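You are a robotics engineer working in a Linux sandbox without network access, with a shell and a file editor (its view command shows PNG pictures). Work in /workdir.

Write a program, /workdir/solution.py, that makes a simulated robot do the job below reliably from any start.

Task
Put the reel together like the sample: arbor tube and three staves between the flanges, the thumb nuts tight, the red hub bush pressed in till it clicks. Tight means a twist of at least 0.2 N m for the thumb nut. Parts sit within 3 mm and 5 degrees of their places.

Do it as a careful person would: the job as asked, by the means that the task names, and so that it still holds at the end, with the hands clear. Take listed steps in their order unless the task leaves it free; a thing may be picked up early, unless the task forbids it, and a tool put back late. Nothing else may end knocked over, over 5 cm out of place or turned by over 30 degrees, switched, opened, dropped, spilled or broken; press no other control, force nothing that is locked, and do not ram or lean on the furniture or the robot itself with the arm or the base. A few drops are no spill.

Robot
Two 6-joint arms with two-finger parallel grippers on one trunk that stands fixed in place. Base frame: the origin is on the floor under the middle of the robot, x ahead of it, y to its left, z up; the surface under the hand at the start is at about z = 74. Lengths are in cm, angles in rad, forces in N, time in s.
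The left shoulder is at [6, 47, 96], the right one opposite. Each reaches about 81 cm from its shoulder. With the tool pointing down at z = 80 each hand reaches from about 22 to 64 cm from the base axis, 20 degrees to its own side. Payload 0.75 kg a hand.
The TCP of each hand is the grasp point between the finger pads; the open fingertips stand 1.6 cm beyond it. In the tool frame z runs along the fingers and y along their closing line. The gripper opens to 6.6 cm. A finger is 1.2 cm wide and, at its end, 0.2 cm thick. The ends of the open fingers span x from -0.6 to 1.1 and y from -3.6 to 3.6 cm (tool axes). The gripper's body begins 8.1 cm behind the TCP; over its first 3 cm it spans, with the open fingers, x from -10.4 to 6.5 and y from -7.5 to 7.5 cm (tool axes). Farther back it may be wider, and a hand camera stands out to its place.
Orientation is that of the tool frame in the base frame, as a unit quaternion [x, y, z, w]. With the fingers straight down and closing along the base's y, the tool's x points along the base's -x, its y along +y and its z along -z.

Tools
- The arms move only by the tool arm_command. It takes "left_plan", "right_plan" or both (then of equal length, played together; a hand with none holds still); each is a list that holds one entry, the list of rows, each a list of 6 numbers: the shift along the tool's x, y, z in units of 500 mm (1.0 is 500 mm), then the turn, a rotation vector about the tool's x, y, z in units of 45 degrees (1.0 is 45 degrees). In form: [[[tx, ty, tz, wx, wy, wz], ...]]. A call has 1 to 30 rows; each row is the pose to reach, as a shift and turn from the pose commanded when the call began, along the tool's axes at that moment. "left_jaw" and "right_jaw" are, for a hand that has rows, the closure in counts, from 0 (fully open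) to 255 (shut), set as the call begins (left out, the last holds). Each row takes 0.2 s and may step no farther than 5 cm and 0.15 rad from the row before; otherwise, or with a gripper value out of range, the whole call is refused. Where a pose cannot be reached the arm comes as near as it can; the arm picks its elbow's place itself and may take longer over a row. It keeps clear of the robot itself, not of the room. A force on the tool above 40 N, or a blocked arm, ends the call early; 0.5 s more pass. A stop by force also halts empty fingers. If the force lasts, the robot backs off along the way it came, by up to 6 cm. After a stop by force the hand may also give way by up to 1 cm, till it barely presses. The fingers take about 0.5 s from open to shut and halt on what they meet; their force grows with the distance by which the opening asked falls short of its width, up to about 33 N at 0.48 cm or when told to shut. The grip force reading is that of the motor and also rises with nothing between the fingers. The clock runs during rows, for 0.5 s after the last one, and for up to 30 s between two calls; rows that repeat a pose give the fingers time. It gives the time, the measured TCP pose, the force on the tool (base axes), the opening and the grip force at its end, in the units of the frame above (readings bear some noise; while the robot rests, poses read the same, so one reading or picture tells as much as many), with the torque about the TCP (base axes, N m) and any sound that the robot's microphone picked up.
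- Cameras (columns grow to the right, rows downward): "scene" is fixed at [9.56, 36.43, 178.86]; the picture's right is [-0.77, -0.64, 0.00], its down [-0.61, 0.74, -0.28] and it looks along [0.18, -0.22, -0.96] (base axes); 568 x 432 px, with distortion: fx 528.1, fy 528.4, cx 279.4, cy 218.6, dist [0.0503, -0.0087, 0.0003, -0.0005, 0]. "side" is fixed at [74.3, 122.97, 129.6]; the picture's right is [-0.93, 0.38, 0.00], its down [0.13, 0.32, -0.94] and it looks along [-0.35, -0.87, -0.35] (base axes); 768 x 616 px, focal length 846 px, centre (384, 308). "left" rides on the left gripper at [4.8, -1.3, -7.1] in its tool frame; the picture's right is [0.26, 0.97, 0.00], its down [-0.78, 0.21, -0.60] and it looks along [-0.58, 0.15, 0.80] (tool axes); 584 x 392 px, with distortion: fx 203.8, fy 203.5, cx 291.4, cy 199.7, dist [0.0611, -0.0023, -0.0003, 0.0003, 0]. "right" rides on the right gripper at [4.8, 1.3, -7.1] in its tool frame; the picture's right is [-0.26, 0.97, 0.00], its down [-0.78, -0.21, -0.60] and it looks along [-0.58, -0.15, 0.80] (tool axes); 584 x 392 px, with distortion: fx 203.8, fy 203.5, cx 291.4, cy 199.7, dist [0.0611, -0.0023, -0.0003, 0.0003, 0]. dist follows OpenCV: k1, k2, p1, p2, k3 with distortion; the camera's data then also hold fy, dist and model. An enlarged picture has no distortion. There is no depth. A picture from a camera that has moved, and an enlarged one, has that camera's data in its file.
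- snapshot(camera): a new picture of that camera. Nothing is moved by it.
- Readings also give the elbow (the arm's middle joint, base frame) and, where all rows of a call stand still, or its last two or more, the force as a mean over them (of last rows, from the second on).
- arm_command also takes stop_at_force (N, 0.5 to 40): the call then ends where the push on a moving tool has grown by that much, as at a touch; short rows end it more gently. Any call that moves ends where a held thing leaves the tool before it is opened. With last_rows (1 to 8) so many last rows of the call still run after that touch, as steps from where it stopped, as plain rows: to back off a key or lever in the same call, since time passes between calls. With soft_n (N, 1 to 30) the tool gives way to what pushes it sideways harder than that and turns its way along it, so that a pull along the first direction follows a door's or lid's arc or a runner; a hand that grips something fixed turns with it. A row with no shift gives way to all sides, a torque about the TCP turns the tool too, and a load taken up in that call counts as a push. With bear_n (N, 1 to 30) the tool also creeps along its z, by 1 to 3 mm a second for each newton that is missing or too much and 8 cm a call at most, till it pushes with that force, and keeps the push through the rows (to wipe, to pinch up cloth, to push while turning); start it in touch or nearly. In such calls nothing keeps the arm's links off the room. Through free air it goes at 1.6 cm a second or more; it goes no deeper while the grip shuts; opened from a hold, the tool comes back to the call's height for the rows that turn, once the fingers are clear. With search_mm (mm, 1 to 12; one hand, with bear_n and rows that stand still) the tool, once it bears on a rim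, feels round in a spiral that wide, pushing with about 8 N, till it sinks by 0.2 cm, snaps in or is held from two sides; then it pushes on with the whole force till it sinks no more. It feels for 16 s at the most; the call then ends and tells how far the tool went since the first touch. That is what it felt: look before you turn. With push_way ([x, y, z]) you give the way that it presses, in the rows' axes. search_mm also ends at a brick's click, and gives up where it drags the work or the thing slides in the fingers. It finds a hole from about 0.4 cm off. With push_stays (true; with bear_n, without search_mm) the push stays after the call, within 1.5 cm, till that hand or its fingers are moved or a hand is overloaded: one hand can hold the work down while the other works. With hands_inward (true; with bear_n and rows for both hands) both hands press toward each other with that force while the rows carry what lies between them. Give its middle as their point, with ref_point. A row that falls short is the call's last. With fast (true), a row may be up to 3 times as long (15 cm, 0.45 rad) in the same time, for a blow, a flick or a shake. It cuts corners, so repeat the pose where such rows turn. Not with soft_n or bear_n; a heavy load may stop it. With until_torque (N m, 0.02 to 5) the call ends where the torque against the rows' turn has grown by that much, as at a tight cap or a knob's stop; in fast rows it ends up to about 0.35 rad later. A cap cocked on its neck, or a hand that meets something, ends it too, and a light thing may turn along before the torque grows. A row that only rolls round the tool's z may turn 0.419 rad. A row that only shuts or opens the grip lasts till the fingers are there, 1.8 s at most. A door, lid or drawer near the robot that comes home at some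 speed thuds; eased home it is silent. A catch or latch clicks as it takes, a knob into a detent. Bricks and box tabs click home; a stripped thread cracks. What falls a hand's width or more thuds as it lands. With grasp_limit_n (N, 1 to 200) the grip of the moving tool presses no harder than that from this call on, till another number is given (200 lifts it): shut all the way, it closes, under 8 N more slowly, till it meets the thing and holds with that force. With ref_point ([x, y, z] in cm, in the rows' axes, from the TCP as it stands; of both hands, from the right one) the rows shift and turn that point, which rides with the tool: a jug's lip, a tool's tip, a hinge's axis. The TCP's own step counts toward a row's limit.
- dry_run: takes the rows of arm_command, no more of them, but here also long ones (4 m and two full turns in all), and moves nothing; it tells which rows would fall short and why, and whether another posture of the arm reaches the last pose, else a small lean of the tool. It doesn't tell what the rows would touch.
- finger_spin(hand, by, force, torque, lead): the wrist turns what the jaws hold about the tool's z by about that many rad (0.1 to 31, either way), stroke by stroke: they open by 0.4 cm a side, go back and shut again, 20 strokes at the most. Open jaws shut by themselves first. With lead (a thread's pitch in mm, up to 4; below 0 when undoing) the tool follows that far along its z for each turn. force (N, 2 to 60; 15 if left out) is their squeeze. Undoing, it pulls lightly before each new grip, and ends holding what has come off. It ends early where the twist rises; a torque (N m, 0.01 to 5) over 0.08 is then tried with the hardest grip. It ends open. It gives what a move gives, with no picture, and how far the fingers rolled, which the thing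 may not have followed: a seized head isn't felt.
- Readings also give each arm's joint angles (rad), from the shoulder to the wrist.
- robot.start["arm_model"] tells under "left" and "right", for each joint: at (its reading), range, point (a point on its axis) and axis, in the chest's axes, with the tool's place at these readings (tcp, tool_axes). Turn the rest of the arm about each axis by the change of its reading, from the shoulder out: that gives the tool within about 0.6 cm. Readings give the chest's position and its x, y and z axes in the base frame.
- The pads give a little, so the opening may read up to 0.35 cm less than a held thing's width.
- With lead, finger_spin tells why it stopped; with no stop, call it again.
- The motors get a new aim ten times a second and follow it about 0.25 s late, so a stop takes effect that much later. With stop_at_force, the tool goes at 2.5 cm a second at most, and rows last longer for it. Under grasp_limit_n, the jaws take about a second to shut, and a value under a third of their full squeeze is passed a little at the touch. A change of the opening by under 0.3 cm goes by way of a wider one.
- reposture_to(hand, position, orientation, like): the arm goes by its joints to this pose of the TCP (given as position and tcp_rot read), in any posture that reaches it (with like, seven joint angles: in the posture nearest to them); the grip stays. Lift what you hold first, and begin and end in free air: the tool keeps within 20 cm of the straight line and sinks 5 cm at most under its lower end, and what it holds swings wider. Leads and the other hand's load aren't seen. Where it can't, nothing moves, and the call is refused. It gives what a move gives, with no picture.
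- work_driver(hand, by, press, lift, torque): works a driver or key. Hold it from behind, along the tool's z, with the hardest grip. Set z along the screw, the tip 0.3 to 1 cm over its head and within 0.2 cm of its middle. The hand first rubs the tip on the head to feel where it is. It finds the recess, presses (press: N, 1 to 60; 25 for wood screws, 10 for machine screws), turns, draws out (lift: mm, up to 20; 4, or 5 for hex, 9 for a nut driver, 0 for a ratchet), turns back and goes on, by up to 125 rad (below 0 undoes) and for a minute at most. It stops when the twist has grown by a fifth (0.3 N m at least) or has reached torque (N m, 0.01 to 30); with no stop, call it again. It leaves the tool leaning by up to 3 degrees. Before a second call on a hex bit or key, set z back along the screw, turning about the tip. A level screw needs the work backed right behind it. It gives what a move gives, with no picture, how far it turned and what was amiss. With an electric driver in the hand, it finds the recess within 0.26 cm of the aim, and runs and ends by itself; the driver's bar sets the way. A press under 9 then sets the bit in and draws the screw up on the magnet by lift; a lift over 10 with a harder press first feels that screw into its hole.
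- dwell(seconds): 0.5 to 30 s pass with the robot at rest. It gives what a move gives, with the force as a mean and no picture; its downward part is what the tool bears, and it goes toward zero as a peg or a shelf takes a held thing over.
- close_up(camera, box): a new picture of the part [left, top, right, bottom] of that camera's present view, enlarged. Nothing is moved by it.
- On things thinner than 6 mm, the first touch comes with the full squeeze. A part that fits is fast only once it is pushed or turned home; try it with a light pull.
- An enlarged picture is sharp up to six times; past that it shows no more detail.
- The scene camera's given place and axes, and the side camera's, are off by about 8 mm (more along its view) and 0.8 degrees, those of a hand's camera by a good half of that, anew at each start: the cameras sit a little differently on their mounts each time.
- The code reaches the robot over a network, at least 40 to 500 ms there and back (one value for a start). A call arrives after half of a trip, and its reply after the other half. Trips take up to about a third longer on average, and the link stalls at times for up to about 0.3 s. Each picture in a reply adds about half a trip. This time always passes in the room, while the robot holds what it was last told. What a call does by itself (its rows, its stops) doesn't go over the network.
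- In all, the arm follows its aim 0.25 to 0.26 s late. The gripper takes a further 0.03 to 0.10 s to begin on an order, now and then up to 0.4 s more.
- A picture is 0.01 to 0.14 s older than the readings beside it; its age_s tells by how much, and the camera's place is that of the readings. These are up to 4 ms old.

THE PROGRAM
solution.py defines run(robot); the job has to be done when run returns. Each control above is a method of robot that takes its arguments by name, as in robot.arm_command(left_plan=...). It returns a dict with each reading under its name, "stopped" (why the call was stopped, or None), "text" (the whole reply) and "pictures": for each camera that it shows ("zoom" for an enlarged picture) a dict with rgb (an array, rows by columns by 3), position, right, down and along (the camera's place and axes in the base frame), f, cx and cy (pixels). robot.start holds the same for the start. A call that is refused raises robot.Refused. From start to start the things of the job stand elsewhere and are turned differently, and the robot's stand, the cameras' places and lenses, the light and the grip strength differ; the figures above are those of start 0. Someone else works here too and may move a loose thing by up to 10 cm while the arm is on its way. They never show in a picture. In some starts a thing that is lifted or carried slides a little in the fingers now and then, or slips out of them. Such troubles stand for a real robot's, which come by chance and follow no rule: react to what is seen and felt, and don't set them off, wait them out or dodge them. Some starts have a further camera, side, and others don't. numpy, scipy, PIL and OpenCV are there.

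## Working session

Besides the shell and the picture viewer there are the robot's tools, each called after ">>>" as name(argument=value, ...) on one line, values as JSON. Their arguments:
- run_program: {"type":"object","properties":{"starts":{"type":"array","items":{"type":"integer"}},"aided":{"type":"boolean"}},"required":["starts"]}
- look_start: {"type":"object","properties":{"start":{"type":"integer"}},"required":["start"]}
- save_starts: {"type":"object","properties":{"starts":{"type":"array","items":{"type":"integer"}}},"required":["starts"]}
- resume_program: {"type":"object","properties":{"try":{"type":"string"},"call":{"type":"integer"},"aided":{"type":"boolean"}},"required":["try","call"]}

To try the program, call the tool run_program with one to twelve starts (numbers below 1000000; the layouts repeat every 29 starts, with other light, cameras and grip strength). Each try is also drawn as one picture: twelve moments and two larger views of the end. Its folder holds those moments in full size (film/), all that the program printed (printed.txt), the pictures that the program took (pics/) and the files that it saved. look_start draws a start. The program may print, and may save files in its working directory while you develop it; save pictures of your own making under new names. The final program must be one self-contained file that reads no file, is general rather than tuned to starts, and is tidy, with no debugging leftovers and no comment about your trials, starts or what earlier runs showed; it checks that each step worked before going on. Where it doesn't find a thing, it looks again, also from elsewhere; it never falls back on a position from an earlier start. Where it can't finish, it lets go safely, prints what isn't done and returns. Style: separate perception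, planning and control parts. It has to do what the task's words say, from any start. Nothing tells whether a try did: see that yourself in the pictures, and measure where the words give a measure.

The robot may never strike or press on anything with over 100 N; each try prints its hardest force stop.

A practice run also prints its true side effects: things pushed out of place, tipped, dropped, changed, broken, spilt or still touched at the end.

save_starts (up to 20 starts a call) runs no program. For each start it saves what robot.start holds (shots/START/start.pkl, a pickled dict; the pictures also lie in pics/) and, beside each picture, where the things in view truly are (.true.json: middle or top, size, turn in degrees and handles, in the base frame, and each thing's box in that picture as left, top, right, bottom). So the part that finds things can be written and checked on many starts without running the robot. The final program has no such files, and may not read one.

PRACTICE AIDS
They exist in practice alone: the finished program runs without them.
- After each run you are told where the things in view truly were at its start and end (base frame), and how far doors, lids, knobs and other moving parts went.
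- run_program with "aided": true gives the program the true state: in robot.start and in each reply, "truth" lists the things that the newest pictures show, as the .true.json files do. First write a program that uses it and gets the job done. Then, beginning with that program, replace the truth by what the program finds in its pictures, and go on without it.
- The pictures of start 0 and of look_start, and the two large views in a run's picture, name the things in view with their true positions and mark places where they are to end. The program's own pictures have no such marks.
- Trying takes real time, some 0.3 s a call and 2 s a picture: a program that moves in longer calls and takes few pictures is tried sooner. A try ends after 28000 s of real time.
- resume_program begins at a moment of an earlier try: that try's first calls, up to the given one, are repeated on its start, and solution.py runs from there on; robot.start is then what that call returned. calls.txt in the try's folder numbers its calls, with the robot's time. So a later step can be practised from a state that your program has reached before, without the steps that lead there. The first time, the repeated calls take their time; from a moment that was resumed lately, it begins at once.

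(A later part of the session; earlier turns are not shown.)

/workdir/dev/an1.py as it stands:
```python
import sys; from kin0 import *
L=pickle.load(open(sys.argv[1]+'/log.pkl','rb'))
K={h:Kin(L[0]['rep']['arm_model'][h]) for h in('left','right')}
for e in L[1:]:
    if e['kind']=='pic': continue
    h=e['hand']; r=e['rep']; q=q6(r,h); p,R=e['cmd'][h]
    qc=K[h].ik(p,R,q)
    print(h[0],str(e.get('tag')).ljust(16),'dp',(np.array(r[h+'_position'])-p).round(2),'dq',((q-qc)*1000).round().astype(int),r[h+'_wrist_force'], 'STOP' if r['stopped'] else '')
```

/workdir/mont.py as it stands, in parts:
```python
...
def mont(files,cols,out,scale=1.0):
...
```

```bash
cd /workdir; sed -i "s/,'fk',(K\[h\].fk(q)\[0\]-r\[h+'_position'\]).round(2)//; s/,r\[h+'_wrist_torque'\],r\[h+'_grip_width'\]//" dev/an1.py; python3 dev/an1.py runs/007_start17 | sed 's/  */ /g' | head -104
```

```text
l None dp [ 0.02 -0.21 -0.51] dq [ 7 20 -2 -2 2 6] [2.5, -2.1, 1.0] 
l None dp [-0.48 -0.01 -0.62] dq [ 2 2 20 -2 0 1] [-3.7, 0.4, -2.6] 
r None dp [-0.05 0.15 -0.99] dq [ 3 27 0 -1 4 3] [2.0, 5.3, 1.0] 
r None dp [-0.05 -0.52 -0.95] dq [-6 11 14 2 -1 10] [-4.0, -4.5, 0.4] 
r None dp [-0.02 -0.48 -0.95] dq [-6 13 12 2 -1 10] [-3.0, -4.0, 0.0] 
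r dwell dp [-0.02 -0.44 -0.94] dq [-5 13 11 2 -1 10] [-1.8, -4.4, 0.2] 
r dwell dp [-0.02 -0.39 -0.93] dq [-5 13 9 2 -1 10] [-2.3, -4.0, -0.7] 
r dwell dp [-0.02 -0.37 -0.93] dq [-5 15 9 2 -1 10] [-3.0, -3.2, 0.1] 
r dwell dp [-0.02 -0.34 -0.92] dq [-5 15 7 2 -1 8] [-2.6, -2.1, 0.3] 
r ('t', 0, 0.2) dp [-0.11 -0.47 -0.96] dq [-5 11 14 2 -3 8] [-3.6, -4.5, -0.4] 
r ('t', 0, 0.4) dp [-0.2 -0.6 -0.98] dq [-5 5 25 2 -9 8] [-2.7, -4.6, -0.6] 
r ('t', 0, 0.6) dp [-0.13 -0.49 -0.97] dq [-5 8 18 2 -5 8] [-2.5, -4.5, -1.1] 
r ('t', 0, 0.9) dp [-0.14 -0.51 -0.96] dq [-5 6 19 2 -4 8] [-2.6, -5.9, -0.1] 
r ('t', 0, 1.5) dp [-0.23 -0.61 -1. ] dq [-5 3 28 2 -9 8] [-3.5, -5.8, -1.0] 
r ('t', 0, 1.2) dp [ 0.02 -0.29 -1.07] dq [-3 16 8 2 -6 8] [1.0, 3.1, 0.7] 
r ('t', 0, 1.0) dp [ 0.04 -0.23 -1.3 ] dq [-3 24 4 2 -4 8] [2.3, 3.2, 0.9] 
r ('t', 0, 0.8) dp [-0.04 -0.34 -1.75] dq [-3 31 6 2 -5 8] [3.6, 5.9, -1.3] 
r ('t', 0, 0.6) dp [-0.05 -0.33 -1.88] dq [-3 36 2 2 -3 6] [4.0, 5.3, -0.3] 
r ('t', 0, 0.4) dp [-0.04 -0.33 -1.81] dq [-3 35 1 2 0 4] [3.7, 6.1, -0.3] 
r ('t', 0, 0.2) dp [-0.07 -0.34 -1.87] dq [-3 37 2 2 1 4] [3.6, 5.6, -1.2] 
r ('t', 0, 0) dp [-0.09 -0.37 -1.84] dq [-3 36 4 0 -1 4] [3.2, 6.6, -0.2] 
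r ('t', 0, -0.6) dp [-0.09 -0.39 -1.78] dq [-3 33 4 0 -2 4] [3.6, 5.7, 0.0] 
r ('t', 0, 0) dp [-0.28 -0.66 -1.37] dq [-3 13 26 0 -8 4] [-2.5, -3.5, -1.3] 
r ('t', 1, 0.2) dp [-0.1 -0.7 -1.25] dq [-7 13 23 0 -5 0] [-2.9, -4.1, -0.7] 
r ('t', 1, 0.4) dp [-0.14 -0.7 -1.23] dq [-6 13 21 0 -3 -4] [-2.6, -4.4, -1.0] 
r ('t', 1, 0.6) dp [-0.11 -0.7 -1.22] dq [-6 12 21 0 -3 -2] [-1.4, -3.7, 0.0] 
r ('t', 1, 0.9) dp [-0.05 -0.71 -1.23] dq [-7 12 19 0 -3 -5] [-2.1, -5.1, -0.9] 
r ('t', 1, 1.5) dp [-0.16 -0.59 -1.15] dq [-5 12 18 0 -4 -3] [-2.1, -4.8, -0.9] 
r ('t', 1, 1.2) dp [-0.41 -0.42 -1.13] dq [ 1 12 17 0 -1 3] [-3.4, -3.8, -0.1] 
r ('t', 1, 1.0) dp [-0.56 -0.3 -1.13] dq [ 5 12 17 0 -1 7] [-1.3, -1.5, 0.1] 
r ('t', 1, 0.8) dp [-0.58 -0.26 -1.1 ] dq [ 6 12 16 0 -1 8] [-2.6, -3.0, -0.8] 
r ('t', 1, 0.6) dp [-0.57 -0.22 -1.1 ] dq [ 8 14 16 0 -1 8] [-3.2, -3.5, -0.6] 
r ('t', 1, 0.4) dp [-0.51 -0.27 -1.1 ] dq [ 5 15 14 0 -1 7] [-1.4, -2.7, -0.2] 
r ('t', 1, 0.2) dp [-0.53 -0.25 -1.06] dq [ 5 15 14 0 -1 7] [-3.9, -3.1, -0.2] 
r ('t', 1, 0) dp [-0.5 -0.24 -1.06] dq [ 6 15 14 0 -1 6] [-0.9, -1.4, 0.6] 
r ('t', 1, -0.6) dp [-0.47 -0.24 -1.08] dq [ 6 14 14 0 -1 8] [-2.1, -1.8, -0.2] 
r ('t', 1, 0) dp [ 0.04 -0.54 -1.08] dq [-6 15 14 0 -3 -4] [-0.4, -0.9, 0.0] 
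r ('t', 2, 0.2) dp [ 0. -0.58 -1.27] dq [-6 17 15 0 -4 -4] [-0.7, -2.5, 0.2] 
r ('t', 2, 0.4) dp [-0.07 -0.66 -1.45] dq [-6 19 18 0 -5 -4] [-0.7, -1.2, -0.3] 
r ('t', 2, 0.6) dp [-0.11 -0.61 -1.4 ] dq [-6 21 15 0 0 -2] [-1.9, -2.9, -1.8] 
r ('t', 2, 0.9) dp [-0.18 -0.65 -1.69] dq [-5 24 19 0 -2 -1] [-0.6, -1.9, -0.9] 
r ('t', 2, 1.5) dp [-0.23 -0.73 -2. ] dq [-5 28 20 0 -2 -1] [-0.6, -0.7, -2.7] 
r ('t', 2, 1.2) dp [-0.16 -0.6 -1.69] dq [-5 25 15 0 2 -1] [0.0, 0.0, -0.8] 
r ('t', 2, 1.0) dp [-0.09 -0.52 -1.48] dq [-5 23 10 0 2 -1] [-0.2, -0.5, -0.8] 
r ('t', 2, 0.8) dp [-0.04 -0.39 -1.25] dq [-5 21 6 0 0 -1] [0.9, 1.3, -0.4] 
r ('t', 2, 0.6) dp [ 0.01 -0.31 -1.07] dq [-5 19 5 0 0 -1] [2.0, 3.4, 0.7] 
r ('t', 2, 0.4) dp [ 0.02 -0.31 -0.98] dq [-5 17 4 0 0 -1] [2.6, 3.6, 1.2] 
r ('t', 2, 0.2) dp [ 0.04 -0.27 -0.81] dq [-5 15 1 0 3 -1] [1.1, 2.8, 0.1] 
r ('t', 2, 0) dp [ 0.07 -0.22 -0.7 ] dq [-5 13 2 0 1 -1] [0.7, 1.6, 1.3] 
r ('t', 2, -0.6) dp [ 0.06 -0.21 -0.45] dq [-5 8 5 0 -1 -1] [1.2, 0.0, 2.1] 
r ('t', 2, 0) dp [-0.09 -0.43 -1.07] dq [-3 15 14 0 -6 -1] [-0.1, -1.2, 0.2] 
r ('r', 0, 0.02) dp [-0.41 -0.2 -1.06] dq [ 5 15 14 0 -5 6] [-2.0, -1.4, -0.3] 
r ('r', 0, 0.04) dp [-0.51 -0.26 -1.04] dq [ 4 14 14 0 0 3] [-2.3, -2.7, -0.8] 
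r ('r', 0, 0.03) dp [-0.43 -0.31 -1.03] dq [ 0 14 12 6 1 -4] [-3.3, -3.8, -0.3] 
r ('r', 0, 0.02) dp [-0.2 -0.47 -0.97] dq [-4 15 11 3 6 -8] [-3.1, -5.2, -0.1] 
r ('r', 0, 0) dp [ 0.06 -0.46 -0.98] dq [ -8 15 11 5 -1 -11] [0.3, 1.2, 0.9] 
r ('r', 0, -0.02) dp [ 0.01 -0.43 -0.98] dq [-6 15 9 0 -1 -4] [-0.4, -1.6, 0.1] 
r ('r', 0, 0) dp [-0.29 -0.19 -1.01] dq [ 2 15 11 0 -3 4] [-0.1, -0.5, -0.3] 
r ('r', 1, 0.02) dp [-0.42 -0.4 -0.96] dq [ 2 8 18 0 -1 4] [-3.9, -5.8, -0.9] 
r ('r', 1, 0.04) dp [-0.38 -0.39 -0.98] dq [ 2 7 22 -2 -8 4] [-3.4, -5.6, -0.7] 
r ('r', 1, 0.03) dp [-0.33 -0.34 -0.98] dq [ 2 14 9 -2 5 4] [-2.7, -2.2, 0.5] 
r ('r', 1, 0.02) dp [-0.22 -0.13 -1.07] dq [ 2 21 -1 -2 6 4] [1.9, 3.8, 0.8] 
r ('r', 1, 0) dp [-0.28 -0.27 -1.78] dq [ 2 36 0 -2 4 4] [3.3, 6.1, -0.4] 
r ('r', 1, -0.02) dp [-0.28 -0.22 -1.73] dq [ 2 38 -7 0 10 4] [4.1, 6.2, -0.6] 
r ('r', 1, 0) dp [-0.43 -0.44 -1.73] dq [ 2 25 19 0 -6 4] [-0.8, -1.4, -2.1] 
r ('r', 2, 0.02) dp [-0.44 -0.46 -1.62] dq [ 2 25 16 0 1 11] [-1.2, -2.1, -2.2] 
r ('r', 2, 0.04) dp [-0.45 -0.48 -1.57] dq [ 2 25 14 0 2 10] [-1.9, -2.3, -1.6] 
r ('r', 2, 0.03) dp [-0.47 -0.51 -1.54] dq [ 2 23 12 0 6 0] [-2.7, -3.2, -0.9] 
r ('r', 2, 0.02) dp [-0.31 -0.34 -1.52] dq [ 2 23 12 -2 -5 -9] [0.8, 2.1, -1.0] 
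r ('r', 2, 0) dp [-0.37 -0.46 -1.5 ] dq [ 2 23 12 -2 4 -4] [-1.8, -2.9, -1.1] 
r ('r', 2, -0.02) dp [-0.36 -0.45 -1.48] dq [ 1 23 11 -2 4 -3] [0.2, -0.5, -0.8] 
r ('r', 2, 0) dp [-0.34 -0.4 -1.44] dq [ 1 23 11 -2 1 8] [0.1, 0.4, -0.8] 
r ('roll', -0.6) dp [-0.33 -0.3 -1.47] dq [ 1 23 11 2 -3 -7] [0.7, 1.7, -1.2] 
r ('roll', -1.2) dp [-0.38 -0.34 -1.44] dq [ 1 23 10 2 2 -7] [0.1, 0.4, -0.4] 
r ('roll', -1.8) dp [-0.28 -0.23 -1.41] dq [ 1 23 10 2 -6 -8] [2.4, 3.3, 0.1] 
r ('roll', -2.4) dp [-0.28 -0.31 -1.4 ] dq [ 1 22 10 -1 -1 -10] [0.5, -0.2, -1.2] 
r ('roll', -1.2) dp [-0.34 -0.42 -1.35] dq [ 1 22 10 1 5 4] [0.4, -0.4, -0.1] 
r ('roll', 0) dp [-0.29 -0.29 -1.33] dq [ 1 22 11 2 -3 6] [0.4, 0.8, -0.8] 
r ('roll', 0.6) dp [-0.29 -0.34 -1.33] dq [ 1 22 11 0 1 4] [-1.7, -1.8, -0.6] 
r ('roll', 1.2) dp [-0.27 -0.38 -1.31] dq [ 1 22 9 -1 3 6] [-1.4, -1.9, -0.4] 
r ('roll', 1.8) dp [-0.21 -0.31 -1.28] dq [ 1 22 9 -1 -2 8] [0.6, -1.1, -1.1] 
r ('roll', 2.4) dp [-0.21 -0.31 -1.27] dq [ 1 22 8 -1 -1 7] [0.5, 0.1, 0.1] 
r ('roll', 1.2) dp [-0.22 -0.27 -1.29] dq [ 1 22 11 1 -4 -11] [0.5, 0.3, 0.0] 
r ('roll', 0) dp [-0.23 -0.38 -1.28] dq [ 1 20 9 -2 1 -1] [-0.6, -0.6, -1.3] 
r None dp [-0.23 -0.38 -1.27] dq [ 1 20 9 -2 1 -1] [-0.3, 0.1, 0.3] 
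r None dp [-0.26 -0.42 -1.25] dq [ 1 20 9 -2 6 -1] [-1.2, -2.2, -1.0] 
r None dp [-0.16 -0.27 -1.24] dq [ 1 20 9 -2 -5 -1] [2.0, 2.3, -0.4] 
r None dp [-0.17 -0.28 -1.25] dq [ 1 20 9 -2 -5 -1] [2.0, 3.1, -0.2] 
r None dp [-0.17 -0.29 -1.24] dq [ 1 20 9 -2 -3 -1] [0.8, 0.8, -0.8] 
r None dp [-0.17 -0.29 -1.23] dq [ 1 20 11 -2 -3 -1] [1.2, 0.3, -0.7] 
r tour dp [-0.19 -0.29 -1.16] dq [ 1 23 9 -2 -4 -1] [3.0, 3.9, -2.0] 
r tour dp [-0.1 -0.22 -0.65] dq [ 0 17 5 -2 -2 -2] [0.7, 4.1, -1.7] 
r tour dp [-0.05 -0.51 -0.64] dq [-3 5 17 1 -3 -6] [-1.2, -4.6, -1.0] 
r tour dp [-0.55 -0.46 -0.66] dq [ 1 4 20 -1 -1 1] [-3.2, -2.3, 0.6] 
r tour dp [-0.14 -0.54 -1.17] dq [-5 12 15 2 1 -8] [-5.3, -8.0, -0.2] 
r tour dp [-0.08 -0.33 -2.09] dq [-3 39 -5 3 7 -4] [4.5, 6.1, -1.5] 
r tour dp [-0.04 -0.42 -1.81] dq [-3 33 4 -2 -2 11] [3.5, 4.1, -1.2] 
r tour dp [-0.49 -0.39 -0.92] dq [ 4 5 21 -2 -1 0] [-3.6, -4.9, -0.6] 
r tour dp [ 0. -0.58 -0.94] dq [-8 7 19 5 -5 -8] [-1.9, -6.2, 0.4] 
r tour dp [-0.38 -0.21 -0.92] dq [ 4 11 14 -3 -2 -1] [-2.9, -3.7, -0.7] 
r tour dp [-0.04 0.13 -1.37] dq [ 2 31 -2 0 1 3] [3.6, 4.6, 0.9] 
r None dp [-0.4 0.15 -0.93] dq [ 6 16 16 -2 4 2] [-1.5, 0.4, -2.1] 
l None dp [-0.05 0.68 -0.85] dq [-6 6 21 0 -5 6] [-3.3, 4.8, 0.1] 
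l None dp [-0.07 0.64 -0.85] dq [-4 6 21 -2 -5 6] [-2.7, 4.1, 0.1] 
```

```bash
cd /workdir; cat > dev/an2.py <<'E'
import sys; from kin0 import *
L=pickle.load(open(sys.argv[1]+'/log.pkl','rb'))
K={h:Kin(L[0]['rep']['arm_model'][h]) for h in('left','right')}
for h in ('right','left'):
    Rs=[];ts=[]
    for e in L[1:]:
        if e['kind']=='pic' and e['cam']==h:
            p=list(e['rep']['pictures'].values())[0]; r=e['read']
            R=Ro.from_quat(r[h+'_tcp_rot']).as_matrix()
            Rs.append(R.T@np.c_[p['right'],p['down'],p['along']]); ts.append(R.T@(p['position']-r[h+'_position']))
    Rm=Ro.from_matrix(Rs).mean().as_matrix(); tm=np.median(ts,0); print(h,Rm.round(4).tolist(),tm,np.std(ts,0))
    if h=='left': break
    for e in L[1:]:
        if e['kind']=='pic' and e['cam']==h and e['tag']!='hyst':
            p=list(e['rep']['pictures'].values())[0]; r=e['read']
            R=Ro.from_matrix(np.c_[p['right'],p['down'],p['along']]@Rm.T).as_matrix(); t=p['position']-R@tm
            R0=Ro.from_quat(r[h+'_tcp_rot']).as_matrix()
            print(e['tag'],(t-r[h+'_position']).round(2),(Ro.from_matrix(R@R0.T).as_rotvec()*1000).round(1),(Ro.from_matrix(R@e['cmd'][h][1].T).as_rotvec()*1000).round(1))
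E
python3 dev/an2.py runs/007_start17 | sed 's/  */ /g'
```

```text
right [[-0.2567, -0.7751, -0.5774], [0.9665, -0.206, -0.1532], [-0.0002, -0.5974, 0.802]] [ 4.844 1.203 -7.097] [0.03 0.031 0.015]
roll [0.03 0.02 0.01] [-0.7 0.9 1.1] [-24.5 18.7 7.8]
roll [ 0.09 0.01 -0. ] [ 2.8 -0. -0.4] [-25.1 21.1 7.3]
roll [ 0.11 -0.03 -0.01] [ 1.8 -1.7 -0.9] [-18.9 16. 9.1]
roll [ 0.12 -0.1 -0. ] [ 2. -0.2 -0.4] [-23.3 16.3 10. ]
roll [ 0.11 -0. -0.02] [ 1.4 0.5 -1.1] [-28.6 20. -3.3]
roll [ 0. 0.02 -0.01] [ 0.2 -0.5 -0.6] [-22.7 16.7 -5.9]
roll [-0.03 -0.04 -0.02] [-0.1 -0. 1.7] [-25.7 16.8 -3.6]
roll [-0.01 -0.07 -0. ] [ 0. -0.8 -0.8] [-27.4 15.8 -5.8]
roll [-0.01 -0.11 -0.01] [ 0.6 -0.9 -0.8] [-23.2 13.6 -7.2]
roll [ 0.04 -0.12 -0.02] [ 1.2 -1.8 -0.4] [-22.8 13.5 -8. ]
roll [-0.03 -0.07 -0.02] [ 0.4 -1.4 0.9] [-20.8 14.2 11.1]
roll [0.01 0.01 0. ] [-0.1 -0.3 -0.1] [-26.4 15.1 1.8]
jaw [0.01 0.01 0. ] [ 0. -0.2 -0.2] [-26.3 15.2 1.7]
jawsnap [0.01 0.01 0. ] [ 0. -0.2 -0.2] [-26.3 15.2 1.7]
jawzoom [0.01 0.01 0. ] [ 0. -0.2 -0.2] [-26.3 15.2 1.7]
jaw [ 0.01 -0.01 0.01] [0.3 0.8 0.1] [-28.8 17. 2. ]
jawsnap [ 0.01 -0.01 0.01] [0.3 0.8 0.1] [-28.8 17. 2. ]
jawzoom [ 0.01 -0.01 0.01] [0.3 0.8 0.1] [-28.7 17. 2. ]
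jaw [-0.01 -0.01 -0.01] [-1.3 -0.1 -0. ] [-21.3 11.9 1.9]
jawsnap [-0.01 -0.01 -0.01] [-1.3 -0.1 -0. ] [-21.3 11.9 1.9]
jawzoom [-0.01 -0.01 -0.01] [-1.3 -0.1 -0. ] [-21.3 11.9 1.9]
jaw [-0.01 -0.01 -0. ] [-1.5 0.1 -0.1] [-21.6 12.1 1.8]
jawsnap [-0.01 -0.01 -0. ] [-1.5 0.1 -0.1] [-21.6 12.1 1.8]
jawzoom [-0.01 -0.01 -0. ] [-1.5 0.1 -0. ] [-21.6 12.1 1.9]
jaw [-0.01 -0.01 -0. ] [ 0.9 -0.4 -0.1] [-21.8 12.4 1.8]
jawsnap [-0.01 -0.01 -0. ] [ 0.9 -0.4 -0.1] [-21.8 12.4 1.8]
jawzoom [-0.01 -0.01 -0. ] [ 0.9 -0.4 -0.1] [-21.8 12.4 1.8]
jaw [-0.01 -0.01 -0.01] [0.1 1.4 0.7] [-21.7 12.4 1.7]
jawsnap [-0.01 -0.01 -0.01] [0.1 1.4 0.7] [-21.7 12.4 1.7]
jawzoom [-0.01 -0.01 -0.01] [0.1 1.4 0.7] [-21.7 12.4 1.7]
tour [-0.02 -0.03 -0.01] [ 0.4 -0.5 -1.6] [-23.3 14.1 2. ]
tour [ 0.02 -0.01 0.01] [-0.4 0.7 1.3] [-16.8 10.1 3.2]
tour [ 0.05 0.02 -0.02] [-0.4 1. 1.9] [-18.3 6.8 2.8]
tour [-0.03 -0.03 -0. ] [-1. -0.5 -0.3] [-16.7 15. 0.1]
tour [-0. 0.02 -0.01] [ 0.2 0.4 -0.9] [-22.6 17.7 2.8]
tour [ 0.03 -0.01 0.02] [-1.1 -0.5 -0.5] [-34.3 23.9 -0.1]
tour [-0.05 -0.09 -0. ] [ 0.3 -2.3 -1.9] [-28.2 20.3 -12.7]
tour [-0.05 -0.11 0.06] [ 2. -0.3 -1.3] [-20.8 12.7 5.5]
tour [ 0.02 -0. -0.02] [ 0.7 -0.9 -0.9] [-17.8 15.5 -0.3]
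tour [ 0.1 -0. -0.03] [1.2 1.6 0. ] [-19.4 10.9 6.6]
tour [-0. -0.02 -0.02] [-1. -1.3 -0.2] [-26.5 16.8 0.8]
left [[0.2557, -0.7759, -0.5767], [0.9668, 0.2047, 0.1532], [-0.0008, -0.5967, 0.8025]] [ 4.829 -1.207 -7.153] [0.046 0.045 0.018]
```

```bash
cd /workdir; cat > dev/logs.py <<'E'
import pickle,cv2,numpy as np
def load(d):
    L=pickle.load(open(d+'/log.pkl','rb'))
    return L
def pic(e):
    p=dict(list(e['rep']['pictures'].values())[0]); p['rgb']=cv2.imdecode(p['rgb'],1); return p
E
python3 - <<'E'
import sys; sys.path+=['dev','.']
from logs import *; from mont import mont
L=load('runs/007_start17')
P=[e for e in L if e['kind']=='pic' and e['cam']=='right']
sel=[e for e in P if e['tag']=='roll'][1::2]+[e for e in P if e['tag'] in('jaw','jawzoom')][4:10]
mont([pic(e)['rgb'][...,::-1] for e in sel],3,'view/a.png')
E
```

```text
(no output)
```

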